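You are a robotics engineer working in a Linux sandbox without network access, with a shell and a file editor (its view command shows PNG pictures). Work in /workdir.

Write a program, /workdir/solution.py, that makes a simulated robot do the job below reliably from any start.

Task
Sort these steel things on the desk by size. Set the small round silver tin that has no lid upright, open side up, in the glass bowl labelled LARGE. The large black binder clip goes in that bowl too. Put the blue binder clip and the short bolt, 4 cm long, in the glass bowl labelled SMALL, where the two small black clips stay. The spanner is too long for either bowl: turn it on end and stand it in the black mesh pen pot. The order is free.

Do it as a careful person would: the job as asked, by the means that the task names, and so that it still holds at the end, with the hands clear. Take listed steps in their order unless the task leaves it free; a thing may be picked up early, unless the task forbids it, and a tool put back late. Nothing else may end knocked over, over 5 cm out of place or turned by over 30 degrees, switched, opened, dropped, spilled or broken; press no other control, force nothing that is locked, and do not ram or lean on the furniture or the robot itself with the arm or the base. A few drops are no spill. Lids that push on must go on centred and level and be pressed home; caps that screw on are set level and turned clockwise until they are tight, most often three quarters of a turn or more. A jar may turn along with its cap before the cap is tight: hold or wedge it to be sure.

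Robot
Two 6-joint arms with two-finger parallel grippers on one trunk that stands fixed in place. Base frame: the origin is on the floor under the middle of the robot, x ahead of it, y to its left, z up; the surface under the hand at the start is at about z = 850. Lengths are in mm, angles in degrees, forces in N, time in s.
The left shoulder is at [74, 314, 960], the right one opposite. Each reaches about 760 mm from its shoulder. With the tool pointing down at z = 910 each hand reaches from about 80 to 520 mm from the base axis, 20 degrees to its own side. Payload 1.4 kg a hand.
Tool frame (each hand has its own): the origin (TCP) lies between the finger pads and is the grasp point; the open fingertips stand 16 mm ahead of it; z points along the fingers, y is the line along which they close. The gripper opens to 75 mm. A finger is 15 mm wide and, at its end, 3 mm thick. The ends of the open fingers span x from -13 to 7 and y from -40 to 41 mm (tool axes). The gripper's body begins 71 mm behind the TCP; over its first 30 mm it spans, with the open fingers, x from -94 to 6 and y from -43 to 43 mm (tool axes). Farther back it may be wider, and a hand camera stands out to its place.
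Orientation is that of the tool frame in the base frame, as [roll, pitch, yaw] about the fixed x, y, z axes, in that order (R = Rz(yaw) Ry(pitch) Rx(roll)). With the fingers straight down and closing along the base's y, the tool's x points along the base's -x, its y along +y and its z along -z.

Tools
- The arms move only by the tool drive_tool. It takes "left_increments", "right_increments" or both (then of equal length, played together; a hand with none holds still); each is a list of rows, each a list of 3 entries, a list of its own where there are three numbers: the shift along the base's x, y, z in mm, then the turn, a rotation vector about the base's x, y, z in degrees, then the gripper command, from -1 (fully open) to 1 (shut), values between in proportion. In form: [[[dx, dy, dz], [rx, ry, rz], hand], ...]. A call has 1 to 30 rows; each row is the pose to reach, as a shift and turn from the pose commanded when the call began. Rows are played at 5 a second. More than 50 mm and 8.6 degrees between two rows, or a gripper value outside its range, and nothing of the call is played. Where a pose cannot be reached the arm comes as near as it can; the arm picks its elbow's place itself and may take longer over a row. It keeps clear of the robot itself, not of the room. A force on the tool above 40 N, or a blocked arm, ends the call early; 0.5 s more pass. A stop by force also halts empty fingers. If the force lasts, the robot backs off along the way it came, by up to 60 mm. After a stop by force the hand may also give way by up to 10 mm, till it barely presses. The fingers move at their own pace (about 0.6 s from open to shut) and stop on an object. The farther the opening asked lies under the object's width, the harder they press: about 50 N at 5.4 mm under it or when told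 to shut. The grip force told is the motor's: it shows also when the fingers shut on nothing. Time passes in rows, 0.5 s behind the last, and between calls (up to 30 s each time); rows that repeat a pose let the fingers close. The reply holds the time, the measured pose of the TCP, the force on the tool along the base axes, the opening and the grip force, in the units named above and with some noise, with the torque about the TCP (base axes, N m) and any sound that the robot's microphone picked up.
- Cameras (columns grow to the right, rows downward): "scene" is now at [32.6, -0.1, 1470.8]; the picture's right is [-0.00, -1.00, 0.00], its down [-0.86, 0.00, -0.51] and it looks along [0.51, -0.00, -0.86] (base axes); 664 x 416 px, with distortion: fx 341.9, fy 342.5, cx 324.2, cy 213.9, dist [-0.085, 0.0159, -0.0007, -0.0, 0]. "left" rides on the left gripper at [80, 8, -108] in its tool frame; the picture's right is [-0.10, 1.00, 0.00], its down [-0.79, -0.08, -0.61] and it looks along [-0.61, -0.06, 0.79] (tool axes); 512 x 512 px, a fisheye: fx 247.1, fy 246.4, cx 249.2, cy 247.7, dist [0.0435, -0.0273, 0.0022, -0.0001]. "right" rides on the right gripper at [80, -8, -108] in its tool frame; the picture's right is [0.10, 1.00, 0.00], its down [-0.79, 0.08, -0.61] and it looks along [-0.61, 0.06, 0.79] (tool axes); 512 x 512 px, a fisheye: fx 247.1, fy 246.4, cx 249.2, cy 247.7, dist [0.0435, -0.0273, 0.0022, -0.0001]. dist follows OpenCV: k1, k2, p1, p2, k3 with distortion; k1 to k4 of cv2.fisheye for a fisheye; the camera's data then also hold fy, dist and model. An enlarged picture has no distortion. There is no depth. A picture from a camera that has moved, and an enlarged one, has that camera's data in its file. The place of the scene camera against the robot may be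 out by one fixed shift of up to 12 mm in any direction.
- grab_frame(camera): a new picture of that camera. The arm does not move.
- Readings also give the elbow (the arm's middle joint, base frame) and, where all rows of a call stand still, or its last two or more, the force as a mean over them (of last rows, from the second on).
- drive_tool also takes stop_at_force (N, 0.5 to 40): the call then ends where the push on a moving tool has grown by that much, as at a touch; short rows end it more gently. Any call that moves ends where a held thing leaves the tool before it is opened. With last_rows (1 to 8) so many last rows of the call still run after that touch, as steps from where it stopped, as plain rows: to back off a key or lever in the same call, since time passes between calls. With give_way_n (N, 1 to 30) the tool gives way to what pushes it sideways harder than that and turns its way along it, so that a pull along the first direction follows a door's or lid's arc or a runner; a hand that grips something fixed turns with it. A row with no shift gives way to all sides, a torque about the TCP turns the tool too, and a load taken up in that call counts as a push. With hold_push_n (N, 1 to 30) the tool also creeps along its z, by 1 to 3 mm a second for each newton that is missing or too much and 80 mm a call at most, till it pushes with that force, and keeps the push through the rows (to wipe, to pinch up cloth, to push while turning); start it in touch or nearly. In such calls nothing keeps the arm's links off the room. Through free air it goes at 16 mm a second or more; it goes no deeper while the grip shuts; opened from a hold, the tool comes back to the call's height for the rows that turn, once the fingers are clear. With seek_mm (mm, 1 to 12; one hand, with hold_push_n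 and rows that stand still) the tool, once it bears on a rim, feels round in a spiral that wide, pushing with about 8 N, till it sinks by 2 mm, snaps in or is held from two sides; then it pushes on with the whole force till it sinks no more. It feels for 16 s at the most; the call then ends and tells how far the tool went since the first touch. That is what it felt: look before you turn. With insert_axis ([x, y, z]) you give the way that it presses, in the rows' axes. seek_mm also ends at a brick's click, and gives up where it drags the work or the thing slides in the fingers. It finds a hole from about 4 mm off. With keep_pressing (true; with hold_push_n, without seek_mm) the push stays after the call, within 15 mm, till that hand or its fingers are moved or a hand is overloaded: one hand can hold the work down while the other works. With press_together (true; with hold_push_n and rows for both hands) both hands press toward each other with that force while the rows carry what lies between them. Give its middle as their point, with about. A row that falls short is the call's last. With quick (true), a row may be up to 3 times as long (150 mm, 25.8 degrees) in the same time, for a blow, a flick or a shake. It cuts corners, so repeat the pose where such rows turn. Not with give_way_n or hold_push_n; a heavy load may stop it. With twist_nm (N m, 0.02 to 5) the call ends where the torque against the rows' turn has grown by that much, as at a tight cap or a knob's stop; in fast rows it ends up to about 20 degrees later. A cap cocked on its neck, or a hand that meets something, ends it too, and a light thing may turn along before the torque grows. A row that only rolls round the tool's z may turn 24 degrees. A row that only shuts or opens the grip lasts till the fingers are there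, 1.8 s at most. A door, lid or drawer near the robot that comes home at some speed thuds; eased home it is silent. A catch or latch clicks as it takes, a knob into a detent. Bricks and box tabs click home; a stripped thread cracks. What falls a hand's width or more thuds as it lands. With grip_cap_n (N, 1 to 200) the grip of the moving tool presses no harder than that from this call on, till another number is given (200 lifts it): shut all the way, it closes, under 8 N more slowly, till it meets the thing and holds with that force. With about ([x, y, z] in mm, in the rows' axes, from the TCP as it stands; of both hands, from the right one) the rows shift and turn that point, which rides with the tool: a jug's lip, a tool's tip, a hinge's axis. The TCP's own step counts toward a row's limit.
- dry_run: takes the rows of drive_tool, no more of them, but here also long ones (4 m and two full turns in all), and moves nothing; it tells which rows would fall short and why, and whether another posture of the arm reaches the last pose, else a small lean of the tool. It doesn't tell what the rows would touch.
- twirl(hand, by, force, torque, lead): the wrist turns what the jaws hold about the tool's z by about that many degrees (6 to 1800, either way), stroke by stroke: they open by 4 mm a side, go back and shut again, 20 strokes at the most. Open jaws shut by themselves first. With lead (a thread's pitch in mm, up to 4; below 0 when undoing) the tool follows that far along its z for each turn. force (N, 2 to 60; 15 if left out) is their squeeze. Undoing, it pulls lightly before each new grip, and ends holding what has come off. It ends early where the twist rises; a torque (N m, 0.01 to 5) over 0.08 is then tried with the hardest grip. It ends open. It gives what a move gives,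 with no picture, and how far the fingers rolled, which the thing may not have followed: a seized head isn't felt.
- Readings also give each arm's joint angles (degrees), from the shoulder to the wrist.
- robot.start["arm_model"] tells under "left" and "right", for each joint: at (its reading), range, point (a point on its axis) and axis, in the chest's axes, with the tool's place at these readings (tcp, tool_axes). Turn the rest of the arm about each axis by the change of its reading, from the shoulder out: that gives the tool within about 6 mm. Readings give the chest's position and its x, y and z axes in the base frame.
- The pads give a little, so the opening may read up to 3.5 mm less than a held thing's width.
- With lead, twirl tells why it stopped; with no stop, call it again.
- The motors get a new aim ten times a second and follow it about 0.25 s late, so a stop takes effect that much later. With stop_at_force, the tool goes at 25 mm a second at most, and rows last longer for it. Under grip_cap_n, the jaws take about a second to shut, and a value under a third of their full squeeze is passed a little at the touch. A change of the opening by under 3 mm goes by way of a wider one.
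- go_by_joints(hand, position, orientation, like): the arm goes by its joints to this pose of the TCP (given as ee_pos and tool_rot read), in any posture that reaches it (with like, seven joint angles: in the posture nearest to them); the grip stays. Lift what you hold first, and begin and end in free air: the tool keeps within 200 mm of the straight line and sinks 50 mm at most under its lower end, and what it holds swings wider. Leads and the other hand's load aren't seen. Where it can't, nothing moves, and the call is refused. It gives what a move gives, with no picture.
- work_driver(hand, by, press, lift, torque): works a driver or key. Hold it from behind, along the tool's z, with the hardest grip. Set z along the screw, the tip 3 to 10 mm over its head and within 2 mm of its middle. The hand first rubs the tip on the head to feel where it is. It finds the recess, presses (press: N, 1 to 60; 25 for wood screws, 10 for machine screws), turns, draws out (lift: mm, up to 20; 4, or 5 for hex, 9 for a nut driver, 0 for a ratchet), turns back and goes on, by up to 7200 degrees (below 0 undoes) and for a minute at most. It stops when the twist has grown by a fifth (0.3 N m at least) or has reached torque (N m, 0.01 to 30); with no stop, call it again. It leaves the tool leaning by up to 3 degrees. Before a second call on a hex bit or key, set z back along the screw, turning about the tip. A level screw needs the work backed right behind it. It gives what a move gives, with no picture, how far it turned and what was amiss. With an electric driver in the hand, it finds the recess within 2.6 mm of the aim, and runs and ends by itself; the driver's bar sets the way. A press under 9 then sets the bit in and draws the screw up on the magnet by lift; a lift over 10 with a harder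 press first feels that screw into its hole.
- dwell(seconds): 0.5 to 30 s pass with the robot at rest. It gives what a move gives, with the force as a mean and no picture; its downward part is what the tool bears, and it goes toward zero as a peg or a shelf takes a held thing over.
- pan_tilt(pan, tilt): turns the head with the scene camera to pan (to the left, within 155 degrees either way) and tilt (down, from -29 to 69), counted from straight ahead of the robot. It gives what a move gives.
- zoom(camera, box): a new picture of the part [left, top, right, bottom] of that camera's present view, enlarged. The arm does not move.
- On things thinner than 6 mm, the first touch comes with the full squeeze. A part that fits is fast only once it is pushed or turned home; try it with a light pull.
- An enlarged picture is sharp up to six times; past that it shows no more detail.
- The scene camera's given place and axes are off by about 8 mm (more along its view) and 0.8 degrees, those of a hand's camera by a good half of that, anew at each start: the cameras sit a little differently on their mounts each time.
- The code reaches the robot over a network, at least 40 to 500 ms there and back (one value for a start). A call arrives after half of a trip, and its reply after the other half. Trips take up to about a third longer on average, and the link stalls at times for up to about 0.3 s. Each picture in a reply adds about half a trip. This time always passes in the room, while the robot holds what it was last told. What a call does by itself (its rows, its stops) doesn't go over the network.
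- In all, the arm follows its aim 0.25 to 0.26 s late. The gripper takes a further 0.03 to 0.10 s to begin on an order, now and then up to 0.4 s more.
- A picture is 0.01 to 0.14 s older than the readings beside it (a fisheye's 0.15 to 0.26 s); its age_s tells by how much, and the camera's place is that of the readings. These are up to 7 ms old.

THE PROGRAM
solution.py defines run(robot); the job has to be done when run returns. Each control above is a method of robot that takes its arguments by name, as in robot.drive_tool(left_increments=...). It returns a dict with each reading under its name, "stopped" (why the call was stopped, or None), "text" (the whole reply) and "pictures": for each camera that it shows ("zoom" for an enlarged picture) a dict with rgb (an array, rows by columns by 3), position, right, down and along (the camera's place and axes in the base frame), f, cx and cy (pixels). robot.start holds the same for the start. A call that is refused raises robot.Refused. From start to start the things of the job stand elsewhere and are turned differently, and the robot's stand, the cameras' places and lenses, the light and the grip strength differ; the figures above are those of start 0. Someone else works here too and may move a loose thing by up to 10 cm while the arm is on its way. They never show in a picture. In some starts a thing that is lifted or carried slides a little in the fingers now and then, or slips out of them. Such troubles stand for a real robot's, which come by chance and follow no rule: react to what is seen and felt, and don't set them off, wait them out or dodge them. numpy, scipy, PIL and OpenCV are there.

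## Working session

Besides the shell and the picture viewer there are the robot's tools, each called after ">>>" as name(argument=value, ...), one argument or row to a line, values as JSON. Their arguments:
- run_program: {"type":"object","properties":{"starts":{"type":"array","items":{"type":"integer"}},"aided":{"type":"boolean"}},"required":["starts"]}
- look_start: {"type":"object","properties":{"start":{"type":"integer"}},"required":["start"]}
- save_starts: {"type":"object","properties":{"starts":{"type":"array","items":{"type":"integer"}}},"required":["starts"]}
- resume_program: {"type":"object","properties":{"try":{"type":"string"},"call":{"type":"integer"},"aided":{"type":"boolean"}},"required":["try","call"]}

Start 0 reads:
clock: 0.0
left_ee_pos: [280.0, 577.3, 889.3]
left_tool_rot: [179.1, 0.4, -179.9]
left_contact_force: [0.0, -0.8, 0.3]
left_torque: [0.0, -0.03, -0.01]
left_width: 75.0
left_grasp_force: 0.1
left_joint angles: [-46.2, 26.1, 0.0, 93.1, 59.9, 90.4, -46.1]
left_elbow: [154.0, 397.9, 1196.9]
right_ee_pos: [398.8, -298.6, 884.4]
right_tool_rot: [179.7, 0.4, -179.7]
right_contact_force: [-0.5, 0.8, 0.4]
right_torque: [0.04, 0.0, 0.0]
right_width: 75.0
right_grasp_force: 0.0
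right_joint angles: [0.2, 26.8, 0.0, 93.2, 59.6, 89.7, -0.2]
right_elbow: [199.0, -300.0, 1196.1]
chest position: [0.1, -0.1, 960.1]
chest axes: [[1.0, 0.0, 0.0], [0.0, 1.0, 0.0], [0.0, 0.0, 1.0]]
head pan, tilt: [-0.1, 59.5]
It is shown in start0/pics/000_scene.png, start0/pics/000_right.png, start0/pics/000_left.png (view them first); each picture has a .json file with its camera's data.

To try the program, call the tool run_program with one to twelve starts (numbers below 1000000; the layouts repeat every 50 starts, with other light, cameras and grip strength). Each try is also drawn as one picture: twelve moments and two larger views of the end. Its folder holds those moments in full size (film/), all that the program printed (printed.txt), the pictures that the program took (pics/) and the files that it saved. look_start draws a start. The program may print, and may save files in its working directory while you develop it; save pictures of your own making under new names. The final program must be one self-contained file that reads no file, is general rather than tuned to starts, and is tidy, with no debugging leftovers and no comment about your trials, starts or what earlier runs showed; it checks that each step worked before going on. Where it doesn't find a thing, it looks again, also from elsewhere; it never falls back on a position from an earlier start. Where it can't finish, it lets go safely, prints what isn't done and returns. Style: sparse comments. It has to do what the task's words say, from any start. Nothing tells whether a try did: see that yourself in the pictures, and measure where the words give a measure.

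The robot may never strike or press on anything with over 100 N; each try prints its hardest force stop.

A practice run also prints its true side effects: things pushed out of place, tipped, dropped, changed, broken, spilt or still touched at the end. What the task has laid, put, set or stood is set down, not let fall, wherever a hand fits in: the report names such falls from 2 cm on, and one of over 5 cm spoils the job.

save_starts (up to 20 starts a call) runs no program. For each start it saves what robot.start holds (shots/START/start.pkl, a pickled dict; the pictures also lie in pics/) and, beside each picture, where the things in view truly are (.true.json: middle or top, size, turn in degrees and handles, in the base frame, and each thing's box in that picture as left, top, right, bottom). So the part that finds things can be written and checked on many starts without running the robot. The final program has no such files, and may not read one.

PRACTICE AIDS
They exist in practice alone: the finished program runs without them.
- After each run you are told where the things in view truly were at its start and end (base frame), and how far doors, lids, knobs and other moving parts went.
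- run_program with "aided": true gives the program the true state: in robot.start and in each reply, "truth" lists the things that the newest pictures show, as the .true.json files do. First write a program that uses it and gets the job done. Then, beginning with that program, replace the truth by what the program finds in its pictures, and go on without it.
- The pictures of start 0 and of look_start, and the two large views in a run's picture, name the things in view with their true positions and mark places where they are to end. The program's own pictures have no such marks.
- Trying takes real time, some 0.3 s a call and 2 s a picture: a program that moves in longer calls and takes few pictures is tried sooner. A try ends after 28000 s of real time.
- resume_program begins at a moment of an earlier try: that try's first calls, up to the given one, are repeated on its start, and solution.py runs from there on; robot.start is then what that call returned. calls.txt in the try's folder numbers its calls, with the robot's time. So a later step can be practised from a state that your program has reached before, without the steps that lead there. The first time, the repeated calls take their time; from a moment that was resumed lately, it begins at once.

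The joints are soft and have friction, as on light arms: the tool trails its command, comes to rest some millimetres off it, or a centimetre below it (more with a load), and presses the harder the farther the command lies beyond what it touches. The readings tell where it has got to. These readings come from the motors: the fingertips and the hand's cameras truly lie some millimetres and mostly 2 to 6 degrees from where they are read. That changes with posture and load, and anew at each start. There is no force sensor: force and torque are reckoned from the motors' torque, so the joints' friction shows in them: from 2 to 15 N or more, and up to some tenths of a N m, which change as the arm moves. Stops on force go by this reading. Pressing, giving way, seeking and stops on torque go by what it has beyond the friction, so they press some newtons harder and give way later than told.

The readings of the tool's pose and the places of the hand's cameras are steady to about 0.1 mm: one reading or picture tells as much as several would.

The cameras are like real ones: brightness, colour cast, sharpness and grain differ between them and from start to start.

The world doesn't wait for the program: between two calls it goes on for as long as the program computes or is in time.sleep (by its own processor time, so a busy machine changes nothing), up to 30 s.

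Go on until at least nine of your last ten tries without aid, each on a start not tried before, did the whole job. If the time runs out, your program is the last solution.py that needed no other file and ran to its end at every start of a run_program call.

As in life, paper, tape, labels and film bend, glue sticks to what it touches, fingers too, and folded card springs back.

```bash
cd /workdir; ls -laR . | head -50; cat start0/pics/*.json; nproc; free -g; python3 -c "import sys; print(sys.version)"; pip list 2>/dev/null | head -80
```

```text
.:
total 16
drwxr-xr-x  4 agent agent 4096 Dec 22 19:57 .
drwxr-xr-x 22 root  root  4096 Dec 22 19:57 ..
drwxr-xr-x  2 agent agent 4096 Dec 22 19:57 pics
drwxr-xr-x  3 agent agent 4096 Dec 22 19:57 start0

./pics:
total 8
drwxr-xr-x 2 agent agent 4096 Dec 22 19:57 .
drwxr-xr-x 4 agent agent 4096 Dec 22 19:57 ..

./start0:
total 12
drwxr-xr-x 3 agent agent 4096 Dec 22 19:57 .
drwxr-xr-x 4 agent agent 4096 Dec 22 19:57 ..
drwxr-xr-x 2 agent agent 4096 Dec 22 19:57 pics

./start0/pics:
total 1180
drwxr-xr-x 2 agent agent   4096 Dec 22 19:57 .
drwxr-xr-x 3 agent agent   4096 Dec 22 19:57 ..
-rw-r--r-- 1 agent agent    272 Jan  1  1970 000_left.json
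-rw-r--r-- 1 agent agent 399214 Jan  1  1970 000_left.png
-rw-r--r-- 1 agent agent    271 Jan  1  1970 000_right.json
-rw-r--r-- 1 agent agent 379638 Jan  1  1970 000_right.png
-rw-r--r-- 1 agent agent    268 Jan  1  1970 000_scene.json
-rw-r--r-- 1 agent agent 404510 Jan  1  1970 000_scene.png
{"position": [199.9, 583.2, 996.7], "right": [0.0961, 0.9952, 0.018], "down": [0.7826, -0.0867, 0.6165], "along": [0.6151, -0.0453, -0.7871], "f": 247.1, "cx": 249.2, "cy": 247.7, "fy": 246.4, "dist": [0.0435, -0.0273, 0.0022, -0.0001], "model": "fisheye", "age_s": 0.174}{"position": [318.9, -307.1, 991.4], "right": [-0.1021, 0.9947, 0.0049], "down": [0.7825, 0.0773, 0.6179], "along": [0.6143, 0.067, -0.7863], "f": 247.1, "cx": 249.2, "cy": 247.7, "fy": 246.4, "dist": [0.0435, -0.0273, 0.0022, -0.0001], "model": "fisheye", "age_s": 0.22}{"position": [32.6, -0.1, 1470.8], "right": [-0.0016, -1.0, 0.0], "down": [-0.8614, 0.0013, -0.5079], "along": [0.5079, -0.0008, -0.8614], "f": 341.9, "cx": 324.2, "cy": 213.9, "fy": 342.5, "dist": [-0.085, 0.0159, -0.0007, -0.0, 0], "model": "radial", "age_s": 0.034}2
               total        used        free      shared  buff/cache   available
Mem:               3           0           3           0           0           3
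Swap:              0           0           0
3.13.15 (main, Aug  5 2026, 12:25:43) [GCC 15.3.0]
```

View /workdir/start0/pics/000_scene.png

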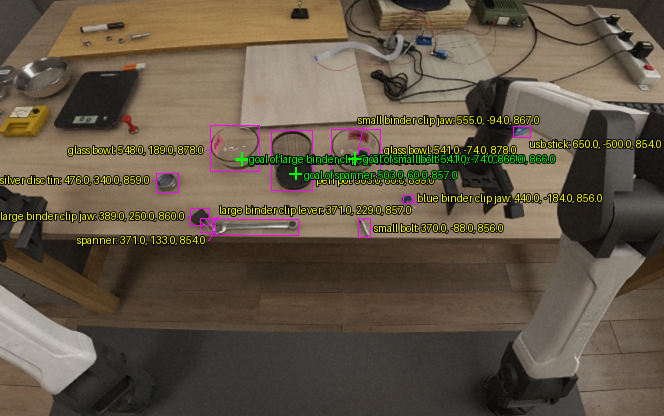

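View /workdir/start0/pics/000_right.png

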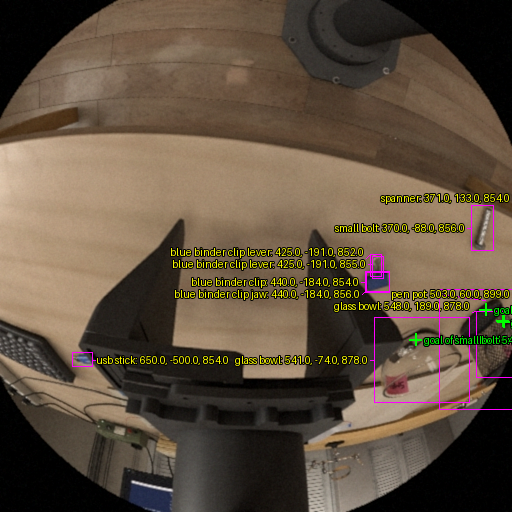

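View /workdir/start0/pics/000_left.png

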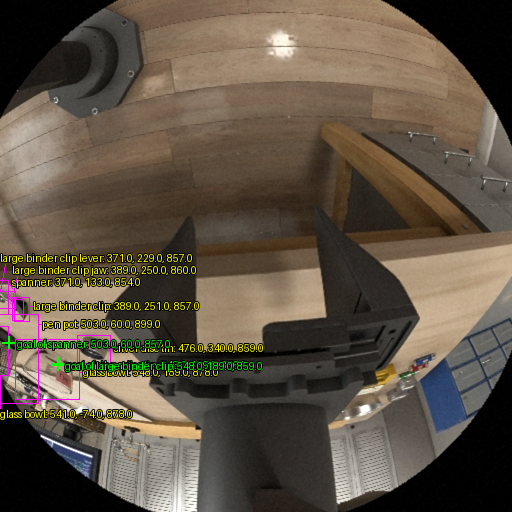

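>>> save_starts(
  starts=[0,1,2,3,4,5,6,7,8,9,10,11,12,13,14,15,16,17,18,19],
)

```text
shots/0: start.pkl, pics/000_scene.true.json, pics/000_right.true.json, pics/000_left.true.json
shots/1: start.pkl, pics/000_scene.true.json, pics/000_right.true.json, pics/000_left.true.json
shots/2: start.pkl, pics/000_scene.true.json, pics/000_right.true.json, pics/000_left.true.json
shots/3: start.pkl, pics/000_scene.true.json, pics/000_right.true.json, pics/000_left.true.json
shots/4: start.pkl, pics/000_scene.true.json, pics/000_right.true.json, pics/000_left.true.json
shots/5: start.pkl, pics/000_scene.true.json, pics/000_right.true.json, pics/000_left.true.json
shots/6: start.pkl, pics/000_scene.true.json, pics/000_right.true.json, pics/000_left.true.json
shots/7: start.pkl, pics/000_scene.true.json, pics/000_right.true.json, pics/000_left.true.json
shots/8: start.pkl, pics/000_scene.true.json, pics/000_right.true.json, pics/000_left.true.json
shots/9: start.pkl, pics/000_scene.true.json, pics/000_right.true.json, pics/000_left.true.json
shots/10: start.pkl, pics/000_scene.true.json, pics/000_right.true.json, pics/000_left.true.json
shots/11: start.pkl, pics/000_scene.true.json, pics/000_right.true.json, pics/000_left.true.json
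shots/12: start.pkl, pics/000_scene.true.json, pics/000_right.true.json, pics/000_left.true.json
shots/13: start.pkl, pics/000_scene.true.json, pics/000_right.true.json, pics/000_left.true.json
shots/14: start.pkl, pics/000_scene.true.json, pics/000_right.true.json, pics/000_left.true.json
shots/15: start.pkl, pics/000_scene.true.json, pics/000_right.true.json, pics/000_left.true.json
shots/16: start.pkl, pics/000_scene.true.json, pics/000_right.true.json, pics/000_left.true.json
shots/17: start.pkl, pics/000_scene.true.json, pics/000_right.true.json, pics/000_left.true.json
shots/18: start.pkl, pics/000_scene.true.json, pics/000_right.true.json, pics/000_left.true.json
shots/19: start.pkl, pics/000_scene.true.json, pics/000_right.true.json, pics/000_left.true.json
```

>>> look_start(
  start=1,
)

```text
clock: 0.0
left_ee_pos: [332.8, 530.4, 887.7]
left_tool_rot: [179.1, 0.1, 180.0]
left_contact_force: [-0.2, 0.1, 0.4]
left_torque: [0.0, -0.02, 0.02]
left_width: 75.1
left_grasp_force: 0.0
left_joint angles: [-35.8, 28.4, 0.0, 90.1, 61.0, 90.7, -35.7]
left_elbow: [178.0, 384.9, 1192.0]
right_ee_pos: [397.4, -301.2, 884.6]
right_tool_rot: [179.7, 0.1, -180.0]
right_contact_force: [0.3, 0.8, -0.3]
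right_torque: [-0.02, -0.02, -0.01]
right_width: 75.1
right_grasp_force: 0.1
right_joint angles: [-0.3, 26.8, 0.0, 93.3, 59.9, 89.7, -0.3]
right_elbow: [199.0, -301.0, 1196.2]
chest position: [0.1, 0.0, 960.1]
chest axes: [[1.0, 0.0, 0.0], [0.0, 1.0, 0.0], [0.0, 0.0, 1.0]]
head pan, tilt: [-8.9, 53.1]
pictures: runs/002_start1/pics/000_scene.png, runs/002_start1/pics/000_right.png, runs/002_start1/pics/000_left.png
```

```bash
cd /workdir; ls -R shots/0 runs; cat shots/0/pics/000_scene.true.json; echo; python3 -c "
import pickle, pprint
d=pickle.load(open('shots/0/start.pkl','rb'))
for k,v in d.items():
    if k=='pictures':
        for c,p in v.items():
            print(c,{a:(b if a!='rgb' else b.shape) for a,b in p.items()})
    else: print(k, v)
"; python3 -m pip list 2>/dev/null; python3 -c "
import numpy, scipy, cv2, PIL; print(numpy.__version__, scipy.__version__, cv2.__version__, PIL.__version__)
import pkgutil; print([m.name for m in pkgutil.iter_modules() if 'site-packages' in str(m.module_finder)])"; which gcc g++ cc clang
```

```text
runs:
002_start1

runs/002_start1:
pics

runs/002_start1/pics:
000_left.json
000_left.png
000_right.json
000_right.png
000_scene.json
000_scene.png

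shots/0:
pics
start.pkl

shots/0/pics:
000_left.json
000_left.png
000_left.true.json
000_right.json
000_right.png
000_right.true.json
000_scene.json
000_scene.png
000_scene.true.json
{"time_s": 0.0, "things": [{"name": "silver disc tin", "centre": [476.0, 340.0, 859.0], "size": [40.0, 40.0, 19.0], "yaw": -1.0, "tilt": 0, "foot_top_z": [850.0, 869.0], "box": [156, 173, 178, 192]}, {"name": "LARGE bowl", "top": [548.0, 189.0, 856.0], "size": [44.0, 44.0], "yaw": -7.0}, {"name": "large binder clip", "centre": [389.0, 251.0, 857.0], "size": [32.0, 20.0, 14.0], "yaw": 139.0, "tilt": 4, "foot_top_z": [849.0, 864.0]}, {"name": "glass bowl", "centre": [548.0, 189.0, 878.0], "size": [105.0, 105.0, 56.0], "yaw": -7.0, "tilt": 0, "foot_top_z": [850.0, 906.0], "box": [210, 125, 259, 171]}, {"name": "blue binder clip", "centre": [440.0, -184.0, 854.0], "size": [19.0, 12.0, 8.0], "yaw": 117.0, "tilt": 3, "foot_top_z": [849.0, 859.0]}, {"name": "glass bowl", "centre": [541.0, -74.0, 878.0], "size": [105.0, 105.0, 56.0], "yaw": -109.0, "tilt": 0, "foot_top_z": [850.0, 906.0], "box": [331, 129, 380, 174]}, {"name": "small bolt", "centre": [370.0, -88.0, 856.0], "size": [41.0, 14.0, 12.0], "yaw": -162.0, "tilt": 0, "foot_top_z": [850.0, 862.0], "box": [358, 218, 370, 237]}, {"name": "spanner", "centre": [371.0, 133.0, 854.0], "size": [174.0, 30.0, 9.0], "yaw": 92.0, "tilt": 1, "foot_top_z": [848.0, 859.0], "handles": [[372.0, 134.0, 854.0]], "box": [212, 219, 298, 235]}, {"name": "pen pot", "centre": [503.0, 60.0, 899.0], "size": [80.0, 80.0, 98.0], "yaw": 6.0, "tilt": 0, "foot_top_z": [850.0, 948.0], "box": [271, 130, 312, 190]}, {"name": "blue binder clip lever", "centre": [425.0, -191.0, 855.0], "moves": "turns", "axis": [-0.45, 0.89, 0.0], "pivot": [434.0, -186.0, 855.0], "now": -0.0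, "shut_open": [0.0, 160.0]}, {"name": "blue binder clip lever", "centre": [425.0, -191.0, 852.0], "moves": "turns", "axis": [0.45, -0.89, 0.0], "pivot": [435.0, -186.0, 853.0], "now": -0.0, "shut_open": [0.0, 160.0]}, {"name": "blue binder clip jaw", "centre": [440.0, -184.0, 856.0], "moves": "turns", "axis": [-0.45, 0.89, 0.0], "pivot": [445.0, -181.0, 859.0], "now": -0.0, "shut_open": [0.0, 38.0], "box": [403, 195, 413, 203]}, {"name": "small binder clip jaw", "centre": [555.0, -94.0, 867.0], "moves": "turns", "axis": [0.54, 0.84, 0.03], "pivot": [560.0, -97.0, 869.0], "now": -0.0, "shut_open": [0.0, 38.0], "box": [358, 149, 368, 158]}, {"name": "usb stick", "centre": [650.0, -500.0, 854.0], "size": [58.0, 18.0, 9.0], "yaw": -65.0, "tilt": 0, "foot_top_z": [850.0, 859.0], "box": [513, 126, 530, 137]}, {"name": "large binder clip jaw", "centre": [389.0, 250.0, 860.0], "moves": "turns", "axis": [-0.75, 0.66, 0.0], "pivot": [395.0, 257.0, 864.0], "now": -0.0, "shut_open": [0.0, 38.0], "box": [190, 208, 209, 225]}, {"name": "large binder clip lever", "centre": [371.0, 229.0, 857.0], "moves": "turns", "axis": [-0.75, 0.66, 0.0], "pivot": [383.0, 243.0, 858.0], "now": -0.0, "shut_open": [0.0, 160.0], "box": [200, 218, 215, 232]}]}
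stopped None
text clock: 0.0
left_ee_pos: [280.0, 577.3, 889.3]
left_tool_rot: [179.1, 0.4, -179.9]
left_contact_force: [0.0, -0.8, 0.3]
left_torque: [0.0, -0.03, -0.01]
left_width: 75.0
left_grasp_force: 0.1
left_joint angles: [-46.2, 26.1, 0.0, 93.1, 59.9, 90.4, -46.1]
left_elbow: [154.0, 397.9, 1196.9]
right_ee_pos: [398.8, -298.6, 884.4]
right_tool_rot: [179.7, 0.4, -179.7]
right_contact_force: [-0.5, 0.8, 0.4]
right_torque: [0.04, 0.0, 0.0]
right_width: 75.0
right_grasp_force: 0.0
right_joint angles: [0.2, 26.8, 0.0, 93.2, 59.6, 89.7, -0.2]
right_elbow: [199.0, -300.0, 1196.1]
chest position: [0.1, -0.1, 960.1]
chest axes: [[1.0, 0.0, 0.0], [0.0, 1.0, 0.0], [0.0, 0.0, 1.0]]
head pan, tilt: [-0.1, 59.5]
clock 0.0
left_ee_pos [280.0, 577.3, 889.3]
left_tool_rot [179.1, 0.4, -179.9]
left_contact_force [0.0, -0.8, 0.3]
left_torque [0.0, -0.03, -0.01]
left_width 75.0
left_grasp_force 0.1
left_joint angles [-46.2, 26.1, 0.0, 93.1, 59.9, 90.4, -46.1]
left_elbow [154.0, 397.9, 1196.9]
right_ee_pos [398.8, -298.6, 884.4]
right_tool_rot [179.7, 0.4, -179.7]
right_contact_force [-0.5, 0.8, 0.4]
right_torque [0.04, 0.0, 0.0]
right_width 75.0
right_grasp_force 0.0
right_joint angles [0.2, 26.8, 0.0, 93.2, 59.6, 89.7, -0.2]
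right_elbow [199.0, -300.0, 1196.1]
chest position [0.1, -0.1, 960.1]
chest axes [[1.0, 0.0, 0.0], [0.0, 1.0, 0.0], [0.0, 0.0, 1.0]]
head pan, tilt [-0.1, 59.5]
scene {'position': array([ 3.2600e+01, -1.0000e-01,  1.4708e+03]), 'right': array([-0.0016, -1.    ,  0.    ]), 'down': array([-0.8614,  0.0013, -0.5079]), 'along': array([ 5.079e-01, -8.000e-04, -8.614e-01]), 'f': 341.9, 'cx': 324.2, 'cy': 213.9, 'fy': 342.5, 'dist': array([-0.085 ,  0.0159, -0.0007, -0.    ,  0.    ]), 'model': 'radial', 'age_s': 0.034, 'rgb': (416, 664, 3)}
right {'position': array([ 318.9, -307.1,  991.4]), 'right': array([-0.1021,  0.9947,  0.0049]), 'down': array([0.7825, 0.0773, 0.6179]), 'along': array([ 0.6143,  0.067 , -0.7863]), 'f': 247.1, 'cx': 249.2, 'cy': 247.7, 'fy': 246.4, 'dist': array([ 0.0435, -0.0273,  0.0022, -0.0001]), 'model': 'fisheye', 'age_s': 0.22, 'rgb': (512, 512, 3)}
left {'position': array([199.9, 583.2, 996.7]), 'right': array([0.0961, 0.9952, 0.018 ]), 'down': array([ 0.7826, -0.0867,  0.6165]), 'along': array([ 0.6151, -0.0453, -0.7871]), 'f': 247.1, 'cx': 249.2, 'cy': 247.7, 'fy': 246.4, 'dist': array([ 0.0435, -0.0273,  0.0022, -0.0001]), 'model': 'fisheye', 'age_s': 0.174, 'rgb': (512, 512, 3)}
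arm_model {'left': {'at': [-46.23, 26.06, 0.0, 93.13, 59.89, 90.37, -46.1], 'range': [[-148.0, 173.0], [-88.0, 118.0], [0.0, 0.0], [2.0, 175.0], [-88.0, 88.0], [2.0, 178.0], [-118.0, 118.0]], 'point': [[60.0, 300.0, -40.9], [73.9, 314.4, 0.0], [73.9, 314.4, 0.0], [154.1, 398.2, 237.2], [322.3, 573.8, 170.1], [350.4, 603.2, 96.7], [323.3, 575.2, 60.8]], 'axis': [[0.0, 0.0, -1.0], [-0.7221, 0.6918, 0.0], [0.0, 0.0, 0.0], [-0.7221, 0.6918, 0.0], [-0.7221, 0.6918, 0.0], [0.6917, 0.722, 0.0162], [-0.0066, -0.0161, 0.9998]], 'slides': [False, False, False, False, False, False, False], 'tcp': [280.2, 577.2, -70.5], 'tool_axes': [[-1.0, -0.0023, -0.0066], [-0.0024, 0.9999, 0.0161], [0.0066, 0.0161, -0.9998]]}, 'right': {'at': [0.15, 26.81, 0.0, 93.2, 59.63, 89.72, -0.18], 'range': [[-148.0, 173.0], [-88.0, 118.0], [0.0, 0.0], [2.0, 175.0], [-88.0, 88.0], [2.0, 178.0], [-118.0, 118.0]], 'point': [[60.0, -300.0, -40.9], [80.0, -299.9, 0.0], [80.0, -299.9, 0.0], [199.1, -299.6, 235.6], [441.2, -299.0, 165.0], [481.2, -298.9, 91.3], [441.9, -298.8, 55.7]], 'axis': [[0.0, 0.0, 1.0], [-0.0026, 1.0, 0.0], [0.0, 0.0, 0.0], [-0.0026, 1.0, 0.0], [-0.0026, 1.0, 0.0], [-1.0, -0.0026, -0.0062], [0.0062, 0.0049, -1.0]], 'slides': [False, False, False, False, False, False, False], 'tcp': [398.7, -298.4, -75.5], 'tool_axes': [[-1.0, -0.0058, -0.0062], [-0.0058, 1.0, 0.0048], [0.0062, 0.0049, -1.0]]}}
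2.3.5 1.16.1 4.12.0 12.3.0
['OpenGL', 'PIL', 'absl', 'etils', 'fsspec', 'glfw', 'importlib_resources', 'mujoco', 'numpy', 'scipy', 'typing_extensions', 'zipp']which: no gcc in (/usr/local/sbin:/usr/local/bin:/usr/sbin:/usr/bin:/sbin:/bin)
which: no g++ in (/usr/local/sbin:/usr/local/bin:/usr/sbin:/usr/bin:/sbin:/bin)
which: no cc in (/usr/local/sbin:/usr/local/bin:/usr/sbin:/usr/bin:/sbin:/bin)
which: no clang in (/usr/local/sbin:/usr/local/bin:/usr/sbin:/usr/bin:/sbin:/bin)
```

View /workdir/runs/002_start1/pics/000_scene.png

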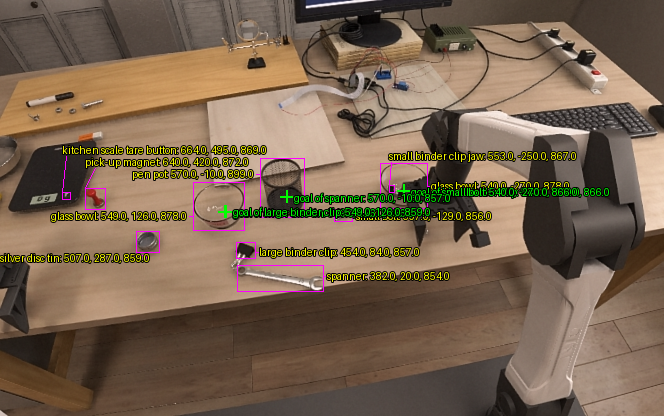

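```bash
cd /workdir; cat > tab.py <<'E'
import json,glob,pickle,sys
for s in range(20):
    d=pickle.load(open(f'shots/{s}/start.pkl','rb'))
    th={}
    for c in ['scene','left','right']:
        for t in json.load(open(f'shots/{s}/pics/000_{c}.true.json'))['things']:
            k=(t['name'],tuple(t.get('centre',t.get('top'))))
            th[k]=t
    print('---',s,d['head pan, tilt'],d['left_ee_pos'],d['right_ee_pos'],d['chest position'], d['pictures']['scene']['position'], d['pictures']['scene']['f'])
    for k,t in sorted(th.items()):
        if 'moves' in t: continue
        print('   ',t['name'],k[1],t.get('size'),t.get('yaw'),t.get('tilt'),t.get('foot_top_z'))
E
python3 tab.py
```

```text
--- 0 [-0.1, 59.5] [280.0, 577.3, 889.3] [398.8, -298.6, 884.4] [0.1, -0.1, 960.1] [ 3.2600e+01 -1.0000e-01  1.4708e+03] 341.9
    LARGE bowl (548.0, 189.0, 856.0) [44.0, 44.0] -7.0 None None
    blue binder clip (440.0, -184.0, 854.0) [19.0, 12.0, 8.0] 117.0 3 [849.0, 859.0]
    glass bowl (541.0, -74.0, 878.0) [105.0, 105.0, 56.0] -109.0 0 [850.0, 906.0]
    glass bowl (548.0, 189.0, 878.0) [105.0, 105.0, 56.0] -7.0 0 [850.0, 906.0]
    large binder clip (389.0, 251.0, 857.0) [32.0, 20.0, 14.0] 139.0 4 [849.0, 864.0]
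    pen pot (503.0, 60.0, 899.0) [80.0, 80.0, 98.0] 6.0 0 [850.0, 948.0]
    silver disc tin (476.0, 340.0, 859.0) [40.0, 40.0, 19.0] -1.0 0 [850.0, 869.0]
    small bolt (370.0, -88.0, 856.0) [41.0, 14.0, 12.0] -162.0 0 [850.0, 862.0]
    spanner (371.0, 133.0, 854.0) [174.0, 30.0, 9.0] 92.0 1 [848.0, 859.0]
    usb stick (650.0, -500.0, 854.0) [58.0, 18.0, 9.0] -65.0 0 [850.0, 859.0]
--- 1 [-8.9, 53.1] [332.8, 530.4, 887.7] [397.4, -301.2, 884.6] [0.1, 0.0, 960.1] [  40.5  -13.5 1480.1] 364.0
    LARGE bowl (549.0, 126.0, 856.0) [44.0, 44.0] 74.0 None None
    blue binder clip (459.0, -289.0, 854.0) [19.0, 12.0, 8.0] 103.0 3 [849.0, 859.0]
    foam screen wiper (680.0, -470.0, 865.0) None None None None
    glass bowl (540.0, -270.0, 878.0) [105.0, 105.0, 56.0] 1.0 0 [850.0, 906.0]
    glass bowl (549.0, 126.0, 878.0) [105.0, 105.0, 56.0] 74.0 0 [850.0, 906.0]
    large binder clip (454.0, 84.0, 857.0) [32.0, 20.0, 14.0] 56.0 4 [849.0, 864.0]
    pen pot (570.0, -10.0, 899.0) [80.0, 80.0, 98.0] -80.0 0 [850.0, 948.0]
    pick-up magnet (640.0, 420.0, 872.0) [25.0, 25.0, 45.0] -90.0 0 [850.0, 895.0]
    silver disc tin (507.0, 287.0, 859.0) [40.0, 40.0, 19.0] -125.0 0 [850.0, 869.0]
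    small bolt (507.0, -129.0, 856.0) [41.0, 14.0, 12.0] 110.0 0 [850.0, 862.0]
    spanner (382.0, 20.0, 854.0) [174.0, 30.0, 9.0] -110.0 1 [848.0, 859.0]
--- 2 [10.2, 54.3] [396.8, 300.6, 885.4] [396.9, -302.5, 884.6] [-0.0, -0.1, 960.0] [  38.6   15.3 1478.3] 318.8
    LARGE bowl (613.0, 110.0, 856.0) [44.0, 44.0] 6.0 None None
    blue binder clip (420.0, -159.0, 854.0) [19.0, 12.0, 8.0] -34.0 3 [849.0, 859.0]
    glass bowl (530.0, -229.0, 878.0) [105.0, 105.0, 56.0] 76.0 0 [850.0, 906.0]
    glass bowl (613.0, 110.0, 878.0) [105.0, 105.0, 56.0] 6.0 0 [850.0, 906.0]
    large binder clip (560.0, 236.0, 857.0) [32.0, 20.0, 14.0] -79.0 4 [849.0, 864.0]
    pen pot (613.0, -45.0, 899.0) [80.0, 80.0, 98.0] 12.0 0 [850.0, 948.0]
    silver disc tin (428.0, 299.0, 859.0) [40.0, 40.0, 19.0] -14.0 0 [850.0, 869.0]
    small bolt (431.0, -260.0, 856.0) [41.0, 14.0, 12.0] -173.0 0 [850.0, 862.0]
    spanner (486.0, 3.0, 854.0) [174.0, 30.0, 9.0] 114.0 1 [848.0, 859.0]
--- 3 [-5.4, 46.5] [316.7, 547.7, 888.7] [399.6, -299.5, 886.4] [0.1, -0.2, 959.9] [  51.    -9.2 1488.5] 383.6
    LARGE bowl (594.0, 156.0, 856.0) [44.0, 44.0] 122.0 None None
    blue binder clip (483.0, -212.0, 854.0) [19.0, 12.0, 8.0] -166.0 3 [849.0, 859.0]
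    foam screen wiper (730.0, -470.0, 865.0) None None None None
    glass bowl (578.0, -250.0, 878.0) [105.0, 105.0, 56.0] -180.0 0 [850.0, 906.0]
    glass bowl (594.0, 156.0, 878.0) [105.0, 105.0, 56.0] 122.0 0 [850.0, 906.0]
    large binder clip (440.0, 173.0, 857.0) [32.0, 20.0, 14.0] -135.0 4 [849.0, 864.0]
    pen pot (626.0, 6.0, 899.0) [80.0, 80.0, 98.0] -79.0 0 [850.0, 948.0]
    pick-up magnet (690.0, 420.0, 872.0) [25.0, 25.0, 45.0] -90.0 0 [850.0, 895.0]
    silver disc tin (536.0, 367.0, 859.0) [40.0, 40.0, 19.0] 171.0 0 [850.0, 869.0]
    small bolt (503.0, -150.0, 856.0) [41.0, 14.0, 12.0] 28.0 0 [850.0, 862.0]
    spanner (454.0, 37.0, 854.0) [174.0, 30.0, 9.0] -115.0 1 [848.0, 859.0]
    usb stick (700.0, -550.0, 854.0) [58.0, 18.0, 9.0] -65.0 0 [850.0, 859.0]
--- 4 [11.6, 54.6] [311.4, 552.3, 887.2] [396.2, -300.4, 884.5] [-0.0, 0.2, 960.0] [  37.8   17.2 1477.8] 307.2
    LARGE bowl (650.0, 170.0, 856.0) [44.0, 44.0] -90.0 None None
    blue binder clip (501.0, -128.0, 854.0) [19.0, 12.0, 8.0] 2.0 3 [849.0, 859.0]
    foam screen wiper (780.0, -470.0, 865.0) None None None None
    glass bowl (650.0, 170.0, 878.0) [105.0, 105.0, 56.0] -90.0 0 [850.0, 906.0]
    glass bowl (660.0, -234.0, 878.0) [105.0, 105.0, 56.0] 179.0 0 [850.0, 906.0]
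    large binder clip (564.0, 190.0, 857.0) [32.0, 20.0, 14.0] -117.0 4 [849.0, 864.0]
    pen pot (634.0, 23.0, 899.0) [80.0, 80.0, 98.0] 44.0 0 [850.0, 948.0]
    pick-up magnet (740.0, 420.0, 872.0) [25.0, 25.0, 45.0] -90.0 0 [850.0, 895.0]
    silver disc tin (481.0, 268.0, 859.0) [40.0, 40.0, 19.0] -160.0 0 [850.0, 869.0]
    small bolt (463.0, -77.0, 856.0) [41.0, 14.0, 12.0] 67.0 0 [850.0, 862.0]
    spanner (520.0, 20.0, 854.0) [174.0, 30.0, 9.0] -90.0 1 [848.0, 859.0]
    usb stick (750.0, -550.0, 854.0) [58.0, 18.0, 9.0] -65.0 0 [850.0, 859.0]
--- 5 [-5.2, 54.3] [333.6, 529.1, 887.2] [396.5, -300.7, 884.4] [-0.1, 0.1, 959.9] [  39.5   -7.8 1478.2] 292.9
    LARGE bowl (534.0, 82.0, 856.0) [44.0, 44.0] -86.0 None None
    blue binder clip (476.0, -283.0, 854.0) [19.0, 12.0, 8.0] 21.0 3 [849.0, 859.0]
    foam screen wiper (680.0, -520.0, 865.0) None None None None
    glass bowl (524.0, -163.0, 878.0) [105.0, 105.0, 56.0] -125.0 0 [850.0, 906.0]
    glass bowl (534.0, 82.0, 878.0) [105.0, 105.0, 56.0] -86.0 0 [850.0, 906.0]
    large binder clip (423.0, 163.0, 857.0) [32.0, 20.0, 14.0] -135.0 4 [849.0, 864.0]
    pen pot (560.0, -30.0, 899.0) [80.0, 80.0, 98.0] -90.0 0 [850.0, 948.0]
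    pick-up magnet (640.0, 370.0, 872.0) [25.0, 25.0, 45.0] -90.0 0 [850.0, 895.0]
    silver disc tin (459.0, 295.0, 859.0) [40.0, 40.0, 19.0] 178.0 0 [850.0, 869.0]
    small bolt (396.0, -222.0, 856.0) [41.0, 14.0, 12.0] -79.0 0 [850.0, 862.0]
    spanner (398.0, -6.0, 854.0) [174.0, 30.0, 9.0] -98.0 1 [848.0, 859.0]
--- 6 [-8.3, 46.2] [397.1, 299.9, 886.9] [398.0, -299.7, 885.3] [0.1, -0.1, 960.0] [  48.9  -13.9 1491.2] 298.5
    LARGE bowl (570.0, 112.0, 856.0) [44.0, 44.0] 84.0 None None
    blue binder clip (433.0, -297.0, 854.0) [19.0, 12.0, 8.0] -121.0 3 [849.0, 859.0]
    glass bowl (570.0, 112.0, 878.0) [105.0, 105.0, 56.0] 84.0 0 [850.0, 906.0]
    glass bowl (581.0, -201.0, 878.0) [105.0, 105.0, 56.0] 62.0 0 [850.0, 906.0]
    large binder clip (532.0, 7.0, 857.0) [32.0, 20.0, 14.0] -170.0 4 [849.0, 864.0]
    pen pot (622.0, -29.0, 899.0) [80.0, 80.0, 98.0] 78.0 0 [850.0, 948.0]
    pick-up magnet (690.0, 370.0, 872.0) [25.0, 25.0, 45.0] -90.0 0 [850.0, 895.0]
    silver disc tin (463.0, 220.0, 859.0) [40.0, 40.0, 19.0] -18.0 0 [850.0, 869.0]
    small bolt (476.0, -151.0, 856.0) [41.0, 14.0, 12.0] 29.0 0 [850.0, 862.0]
    spanner (442.0, 21.0, 854.0) [174.0, 30.0, 9.0] 117.0 1 [848.0, 859.0]
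--- 7 [7.6, 49.5] [270.2, 583.6, 886.7] [397.9, -300.8, 884.5] [-0.0, -0.1, 960.1] [  45.3   12.2 1485.8] 301.3
    LARGE bowl (570.0, 242.0, 856.0) [44.0, 44.0] -1.0 None None
    blue binder clip (442.0, -310.0, 854.0) [19.0, 12.0, 8.0] -25.0 3 [849.0, 859.0]
    foam screen wiper (680.0, -420.0, 865.0) None None None None
    glass bowl (519.0, -60.0, 878.0) [105.0, 105.0, 56.0] 157.0 0 [850.0, 906.0]
    glass bowl (570.0, 242.0, 878.0) [105.0, 105.0, 56.0] -1.0 0 [850.0, 906.0]
    large binder clip (370.0, 229.0, 857.0) [32.0, 20.0, 14.0] -85.0 4 [849.0, 864.0]
    pen pot (495.0, 102.0, 899.0) [80.0, 80.0, 98.0] -17.0 0 [850.0, 948.0]
    silver disc tin (448.0, 458.0, 859.0) [40.0, 40.0, 19.0] 94.0 0 [850.0, 869.0]
    small bolt (413.0, -23.0, 856.0) [41.0, 14.0, 12.0] -17.0 0 [850.0, 862.0]
    spanner (385.0, 101.0, 854.0) [174.0, 30.0, 9.0] -96.0 1 [848.0, 859.0]
    usb stick (650.0, -500.0, 854.0) [58.0, 18.0, 9.0] -65.0 0 [850.0, 859.0]
--- 8 [-4.5, 47.3] [276.5, 578.6, 894.8] [398.5, -300.5, 884.2] [0.0, -0.1, 960.1] [  48.4   -7.3 1489.4] 342.3
    LARGE bowl (600.0, 262.0, 856.0) [44.0, 44.0] -44.0 None None
    blue binder clip (565.0, -78.0, 854.0) [19.0, 12.0, 8.0] -102.0 3 [849.0, 859.0]
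    glass bowl (600.0, 262.0, 878.0) [105.0, 105.0, 56.0] -44.0 0 [850.0, 906.0]
    glass bowl (643.0, -197.0, 878.0) [105.0, 105.0, 56.0] -15.0 0 [850.0, 906.0]
    large binder clip (467.0, 344.0, 857.0) [32.0, 20.0, 14.0] 52.0 4 [849.0, 864.0]
    pen pot (588.0, 43.0, 899.0) [80.0, 80.0, 98.0] 164.0 0 [850.0, 948.0]
    pick-up magnet (690.0, 470.0, 872.0) [25.0, 25.0, 45.0] -90.0 0 [850.0, 895.0]
    silver disc tin (595.0, 430.0, 859.0) [40.0, 40.0, 19.0] 136.0 0 [850.0, 869.0]
    small bolt (597.0, -63.0, 856.0) [41.0, 14.0, 12.0] 94.0 0 [850.0, 862.0]
    spanner (443.0, 50.0, 854.0) [174.0, 30.0, 9.0] 65.0 1 [848.0, 859.0]
--- 9 [6.2, 44.1] [305.8, 297.8, 885.7] [398.3, -302.3, 885.3] [0.1, -0.0, 960.1] [  51.6   10.6 1494.6] 288.8
    LARGE bowl (550.0, 155.0, 856.0) [44.0, 44.0] 141.0 None None
    blue binder clip (415.0, -333.0, 854.0) [19.0, 12.0, 8.0] -115.0 3 [849.0, 859.0]
    glass bowl (535.0, -181.0, 878.0) [105.0, 105.0, 56.0] 80.0 0 [850.0, 906.0]
    glass bowl (550.0, 155.0, 878.0) [105.0, 105.0, 56.0] 141.0 0 [850.0, 906.0]
    large binder clip (375.0, 22.0, 857.0) [32.0, 20.0, 14.0] -114.0 4 [849.0, 864.0]
    pen pot (566.0, -49.0, 899.0) [80.0, 80.0, 98.0] -179.0 0 [850.0, 948.0]
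    pick-up magnet (640.0, 370.0, 872.0) [25.0, 25.0, 45.0] -90.0 0 [850.0, 895.0]
    silver disc tin (411.0, 240.0, 859.0) [40.0, 40.0, 19.0] -85.0 0 [850.0, 869.0]
    small bolt (434.0, -174.0, 856.0) [41.0, 14.0, 12.0] -140.0 0 [850.0, 862.0]
    spanner (438.0, -14.0, 854.0) [174.0, 30.0, 9.0] -95.0 1 [848.0, 859.0]
--- 10 [-9.3, 49.5] [397.9, 299.4, 884.9] [398.3, -301.4, 884.4] [0.2, -0.1, 960.0] [  44.9  -14.9 1485.8] 361.7
    blue binder clip (445.0, -384.0, 854.0) [19.0, 12.0, 8.0] -141.0 3 [849.0, 859.0]
    foam screen wiper (730.0, -520.0, 865.0) None None None None
    glass bowl (580.0, -247.0, 878.0) [105.0, 105.0, 56.0] 97.0 0 [850.0, 906.0]
    glass bowl (621.0, 245.0, 878.0) [105.0, 105.0, 56.0] 175.0 0 [850.0, 906.0]
    large binder clip (422.0, 36.0, 857.0) [32.0, 20.0, 14.0] -165.0 4 [849.0, 864.0]
    pen pot (539.0, 65.0, 899.0) [80.0, 80.0, 98.0] 88.0 0 [850.0, 948.0]
    pick-up magnet (690.0, 370.0, 872.0) [25.0, 25.0, 45.0] -90.0 0 [850.0, 895.0]
    silver disc tin (471.0, 260.0, 859.0) [40.0, 40.0, 19.0] 175.0 0 [850.0, 869.0]
    small bolt (441.0, -292.0, 856.0) [41.0, 14.0, 12.0] 106.0 0 [850.0, 862.0]
    spanner (460.0, -135.0, 854.0) [174.0, 30.0, 9.0] 89.0 1 [848.0, 859.0]
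--- 11 [-6.8, 52.2] [397.7, 301.2, 884.3] [394.6, -300.3, 884.4] [0.0, -0.1, 960.0] [  42.1  -10.4 1481.5] 380.6
    LARGE bowl (577.0, 115.0, 856.0) [44.0, 44.0] 117.0 None None
    foam screen wiper (730.0, -520.0, 865.0) None None None None
    glass bowl (538.0, -176.0, 878.0) [105.0, 105.0, 56.0] 71.0 0 [850.0, 906.0]
    glass bowl (577.0, 115.0, 878.0) [105.0, 105.0, 56.0] 117.0 0 [850.0, 906.0]
    large binder clip (427.0, 240.0, 857.0) [32.0, 20.0, 14.0] -67.0 4 [849.0, 864.0]
    pen pot (600.0, -17.0, 899.0) [80.0, 80.0, 98.0] -102.0 0 [850.0, 948.0]
    pick-up magnet (690.0, 370.0, 872.0) [25.0, 25.0, 45.0] -90.0 0 [850.0, 895.0]
    silver disc tin (528.0, 247.0, 859.0) [40.0, 40.0, 19.0] 15.0 0 [850.0, 869.0]
    small bolt (518.0, -78.0, 856.0) [41.0, 14.0, 12.0] 171.0 0 [850.0, 862.0]
    spanner (455.0, 38.0, 854.0) [174.0, 30.0, 9.0] 93.0 1 [848.0, 859.0]
--- 12 [8.6, 57.9] [394.7, 300.1, 894.7] [397.9, -300.3, 884.2] [0.2, 0.0, 959.9] [  34.    12.2 1473. ] 306.7
    LARGE bowl (576.0, 231.0, 856.0) [44.0, 44.0] 14.0 None None
    blue binder clip (561.0, -345.0, 854.0) [19.0, 12.0, 8.0] -45.0 3 [849.0, 859.0]
    foam screen wiper (730.0, -470.0, 865.0) None None None None
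    glass bowl (576.0, 231.0, 878.0) [105.0, 105.0, 56.0] 14.0 0 [850.0, 906.0]
    glass bowl (659.0, -263.0, 878.0) [105.0, 105.0, 56.0] 125.0 0 [850.0, 906.0]
    large binder clip (451.0, 229.0, 857.0) [32.0, 20.0, 14.0] -146.0 4 [849.0, 864.0]
    pen pot (515.0, 23.0, 899.0) [80.0, 80.0, 98.0] 71.0 0 [850.0, 948.0]
    silver disc tin (444.0, 324.0, 859.0) [40.0, 40.0, 19.0] 157.0 0 [850.0, 869.0]
    small bolt (497.0, -256.0, 856.0) [41.0, 14.0, 12.0] -166.0 0 [850.0, 862.0]
    spanner (418.0, 40.0, 854.0) [174.0, 30.0, 9.0] 92.0 1 [848.0, 859.0]
    usb stick (700.0, -550.0, 854.0) [58.0, 18.0, 9.0] -65.0 0 [850.0, 859.0]
--- 13 [2.8, 58.2] [284.9, 579.3, 888.4] [397.6, -299.3, 884.3] [0.3, 0.1, 960.0] [  34.5    4.  1472.6] 304.8
    LARGE bowl (536.0, 186.0, 856.0) [44.0, 44.0] 172.0 None None
    blue binder clip (453.0, -194.0, 854.0) [19.0, 12.0, 8.0] 45.0 3 [849.0, 859.0]
    foam screen wiper (680.0, -420.0, 865.0) None None None None
    glass bowl (536.0, 186.0, 878.0) [105.0, 105.0, 56.0] 172.0 0 [850.0, 906.0]
    glass bowl (543.0, -58.0, 878.0) [105.0, 105.0, 56.0] 66.0 0 [850.0, 906.0]
    large binder clip (539.0, 275.0, 857.0) [32.0, 20.0, 14.0] -90.0 4 [849.0, 864.0]
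    pen pot (539.0, 70.0, 899.0) [80.0, 80.0, 98.0] -174.0 0 [850.0, 948.0]
    pick-up magnet (640.0, 470.0, 872.0) [25.0, 25.0, 45.0] -90.0 0 [850.0, 895.0]
    silver disc tin (439.0, 463.0, 859.0) [40.0, 40.0, 19.0] 169.0 0 [850.0, 869.0]
    small bolt (408.0, -175.0, 856.0) [41.0, 14.0, 12.0] 96.0 0 [850.0, 862.0]
    spanner (400.0, 92.0, 854.0) [174.0, 30.0, 9.0] -82.0 1 [848.0, 859.0]
    usb stick (650.0, -500.0, 854.0) [58.0, 18.0, 9.0] -65.0 0 [850.0, 859.0]
--- 14 [-0.6, 50.3] [336.2, 526.3, 889.9] [397.9, -300.6, 885.3] [0.0, -0.0, 960.0] [ 4.5000e+01 -1.1000e+00  1.4844e+03] 377.2
    LARGE bowl (515.0, 112.0, 856.0) [44.0, 44.0] 71.0 None None
    blue binder clip (488.0, -349.0, 854.0) [19.0, 12.0, 8.0] -91.0 3 [849.0, 859.0]
    glass bowl (515.0, 112.0, 878.0) [105.0, 105.0, 56.0] 71.0 0 [850.0, 906.0]
    glass bowl (591.0, -309.0, 878.0) [105.0, 105.0, 56.0] 56.0 0 [850.0, 906.0]
    large binder clip (426.0, 266.0, 857.0) [32.0, 20.0, 14.0] 39.0 4 [849.0, 864.0]
    pen pot (566.0, -61.0, 899.0) [80.0, 80.0, 98.0] 97.0 0 [850.0, 948.0]
    pick-up magnet (640.0, 370.0, 872.0) [25.0, 25.0, 45.0] -90.0 0 [850.0, 895.0]
    silver disc tin (462.0, 339.0, 859.0) [40.0, 40.0, 19.0] -136.0 0 [850.0, 869.0]
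    small bolt (415.0, -193.0, 856.0) [41.0, 14.0, 12.0] -51.0 0 [850.0, 862.0]
    spanner (413.0, -35.0, 854.0) [174.0, 30.0, 9.0] -26.0 1 [848.0, 859.0]
--- 15 [-10.4, 51.2] [398.6, 302.1, 885.2] [397.5, -297.4, 884.0] [0.0, -0.0, 960.1] [  42.6  -16.2 1483.1] 308.0
    LARGE bowl (567.0, 166.0, 856.0) [44.0, 44.0] 167.0 None None
    foam screen wiper (730.0, -470.0, 865.0) None None None None
    glass bowl (567.0, 166.0, 878.0) [105.0, 105.0, 56.0] 167.0 0 [850.0, 906.0]
    glass bowl (615.0, -236.0, 878.0) [105.0, 105.0, 56.0] -170.0 0 [850.0, 906.0]
    large binder clip (497.0, 259.0, 857.0) [32.0, 20.0, 14.0] -101.0 4 [849.0, 864.0]
    pen pot (619.0, -72.0, 899.0) [80.0, 80.0, 98.0] -170.0 0 [850.0, 948.0]
    pick-up magnet (690.0, 420.0, 872.0) [25.0, 25.0, 45.0] -90.0 0 [850.0, 895.0]
    silver disc tin (448.0, 326.0, 859.0) [40.0, 40.0, 19.0] -93.0 0 [850.0, 869.0]
    small bolt (508.0, -271.0, 856.0) [41.0, 14.0, 12.0] -12.0 0 [850.0, 862.0]
    spanner (482.0, -26.0, 854.0) [174.0, 30.0, 9.0] 105.0 1 [848.0, 859.0]
    usb stick (700.0, -550.0, 854.0) [58.0, 18.0, 9.0] -65.0 0 [850.0, 859.0]
--- 16 [8.8, 61.0] [393.8, 300.2, 889.7] [396.9, -298.1, 884.2] [-0.1, -0.2, 959.9] [  29.6   11.7 1468.7] 321.4
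    LARGE bowl (520.0, 106.0, 856.0) [44.0, 44.0] -107.0 None None
    foam screen wiper (680.0, -520.0, 865.0) None None None None
    glass bowl (520.0, 106.0, 878.0) [105.0, 105.0, 56.0] -107.0 0 [850.0, 906.0]
    glass bowl (528.0, -260.0, 878.0) [105.0, 105.0, 56.0] -47.0 0 [850.0, 906.0]
    kitchen scale (750.0, 500.0, 859.0) [170.0, 220.0, 18.0] -90.0 0 [850.0, 868.0]
    large binder clip (367.0, 80.0, 857.0) [32.0, 20.0, 14.0] -162.0 4 [849.0, 864.0]
    pen pot (580.0, -86.0, 899.0) [80.0, 80.0, 98.0] -99.0 0 [850.0, 948.0]
    pick-up magnet (640.0, 370.0, 872.0) [25.0, 25.0, 45.0] -90.0 0 [850.0, 895.0]
    silver disc tin (608.0, 290.0, 859.0) [40.0, 40.0, 19.0] -171.0 0 [850.0, 869.0]
    small bolt (367.0, -99.0, 856.0) [41.0, 14.0, 12.0] -31.0 0 [850.0, 862.0]
    spanner (463.0, -68.0, 854.0) [174.0, 30.0, 9.0] -110.0 1 [848.0, 859.0]
    usb stick (650.0, -600.0, 854.0) [58.0, 18.0, 9.0] -65.0 0 [850.0, 859.0]
--- 17 [4.9, 53.1] [306.2, 556.2, 886.9] [398.2, -300.7, 884.3] [-0.0, 0.1, 959.8] [  41.2    7.4 1480. ] 353.8
    LARGE bowl (573.0, 293.0, 856.0) [44.0, 44.0] 39.0 None None
    blue binder clip (449.0, -302.0, 854.0) [19.0, 12.0, 8.0] -177.0 3 [849.0, 859.0]
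    foam screen wiper (730.0, -470.0, 865.0) None None None None
    glass bowl (573.0, 293.0, 878.0) [105.0, 105.0, 56.0] 39.0 0 [850.0, 906.0]
    glass bowl (606.0, -268.0, 878.0) [105.0, 105.0, 56.0] 116.0 0 [850.0, 906.0]
    large binder clip (414.0, 274.0, 857.0) [32.0, 20.0, 14.0] 178.0 4 [849.0, 864.0]
    pen pot (606.0, -21.0, 899.0) [80.0, 80.0, 98.0] 63.0 0 [850.0, 948.0]
    silver disc tin (438.0, 386.0, 859.0) [40.0, 40.0, 19.0] -82.0 0 [850.0, 869.0]
    small bolt (591.0, -166.0, 856.0) [41.0, 14.0, 12.0] -165.0 0 [850.0, 862.0]
    spanner (501.0, -43.0, 854.0) [174.0, 30.0, 9.0] 92.0 1 [848.0, 859.0]
--- 18 [-7.8, 52.1] [321.0, 543.6, 886.9] [397.2, -301.4, 884.3] [0.1, -0.0, 959.9] [  42.   -12.1 1481.6] 379.5
    LARGE bowl (619.0, 156.0, 856.0) [44.0, 44.0] -17.0 None None
    foam screen wiper (780.0, -470.0, 865.0) None None None None
    glass bowl (584.0, -174.0, 878.0) [105.0, 105.0, 56.0] 110.0 0 [850.0, 906.0]
    glass bowl (619.0, 156.0, 878.0) [105.0, 105.0, 56.0] -17.0 0 [850.0, 906.0]
    large binder clip (547.0, 251.0, 857.0) [32.0, 20.0, 14.0] 151.0 4 [849.0, 864.0]
    pen pot (623.0, -3.0, 899.0) [80.0, 80.0, 98.0] -1.0 0 [850.0, 948.0]
    silver disc tin (587.0, 377.0, 859.0) [40.0, 40.0, 19.0] 124.0 0 [850.0, 869.0]
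    small bolt (556.0, -275.0, 856.0) [41.0, 14.0, 12.0] -34.0 0 [850.0, 862.0]
    spanner (487.0, 43.0, 854.0) [174.0, 30.0, 9.0] 71.0 1 [848.0, 859.0]
    usb stick (750.0, -550.0, 854.0) [58.0, 18.0, 9.0] -65.0 0 [850.0, 859.0]
--- 19 [-8.8, 50.8] [397.5, 300.8, 885.4] [396.6, -297.7, 884.3] [0.2, -0.1, 959.9] [  43.4  -13.9 1483.7] 383.3
    LARGE bowl (543.0, 225.0, 856.0) [44.0, 44.0] 59.0 None None
    foam screen wiper (630.0, -520.0, 865.0) None None None None
    glass bowl (514.0, -254.0, 878.0) [105.0, 105.0, 56.0] 96.0 0 [850.0, 906.0]
    glass bowl (543.0, 225.0, 878.0) [105.0, 105.0, 56.0] 59.0 0 [850.0, 906.0]
    kitchen scale (700.0, 500.0, 859.0) [170.0, 220.0, 18.0] -90.0 0 [850.0, 868.0]
    large binder clip (403.0, 237.0, 857.0) [32.0, 20.0, 14.0] -75.0 4 [849.0, 864.0]
    pen pot (494.0, -33.0, 899.0) [80.0, 80.0, 98.0] 147.0 0 [850.0, 948.0]
    pick-up magnet (590.0, 370.0, 872.0) [25.0, 25.0, 45.0] -90.0 0 [850.0, 895.0]
    silver disc tin (329.0, 209.0, 859.0) [40.0, 40.0, 19.0] -77.0 0 [850.0, 869.0]
    small bolt (439.0, -131.0, 856.0) [41.0, 14.0, 12.0] 148.0 0 [850.0, 862.0]
    spanner (340.0, -72.0, 854.0) [174.0, 30.0, 9.0] 115.0 1 [848.0, 859.0]
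    usb stick (600.0, -600.0, 854.0) [58.0, 18.0, 9.0] -65.0 0 [850.0, 859.0]
```

```bash
cd /workdir; mkdir -p v; python3 -c "
import cv2, numpy as np
ims=[cv2.imread(f'shots/{s}/pics/000_scene.png') for s in range(20)]
for k in range(0,20,6):
    sub=ims[k:k+6]
    while len(sub)<6: sub.append(np.zeros_like(ims[0]))
    cv2.imwrite(f'v/sc{k}.png',np.vstack([np.hstack(sub[i:i+2]) for i in (0,2,4)]))
"
```

```text
(no output)
```

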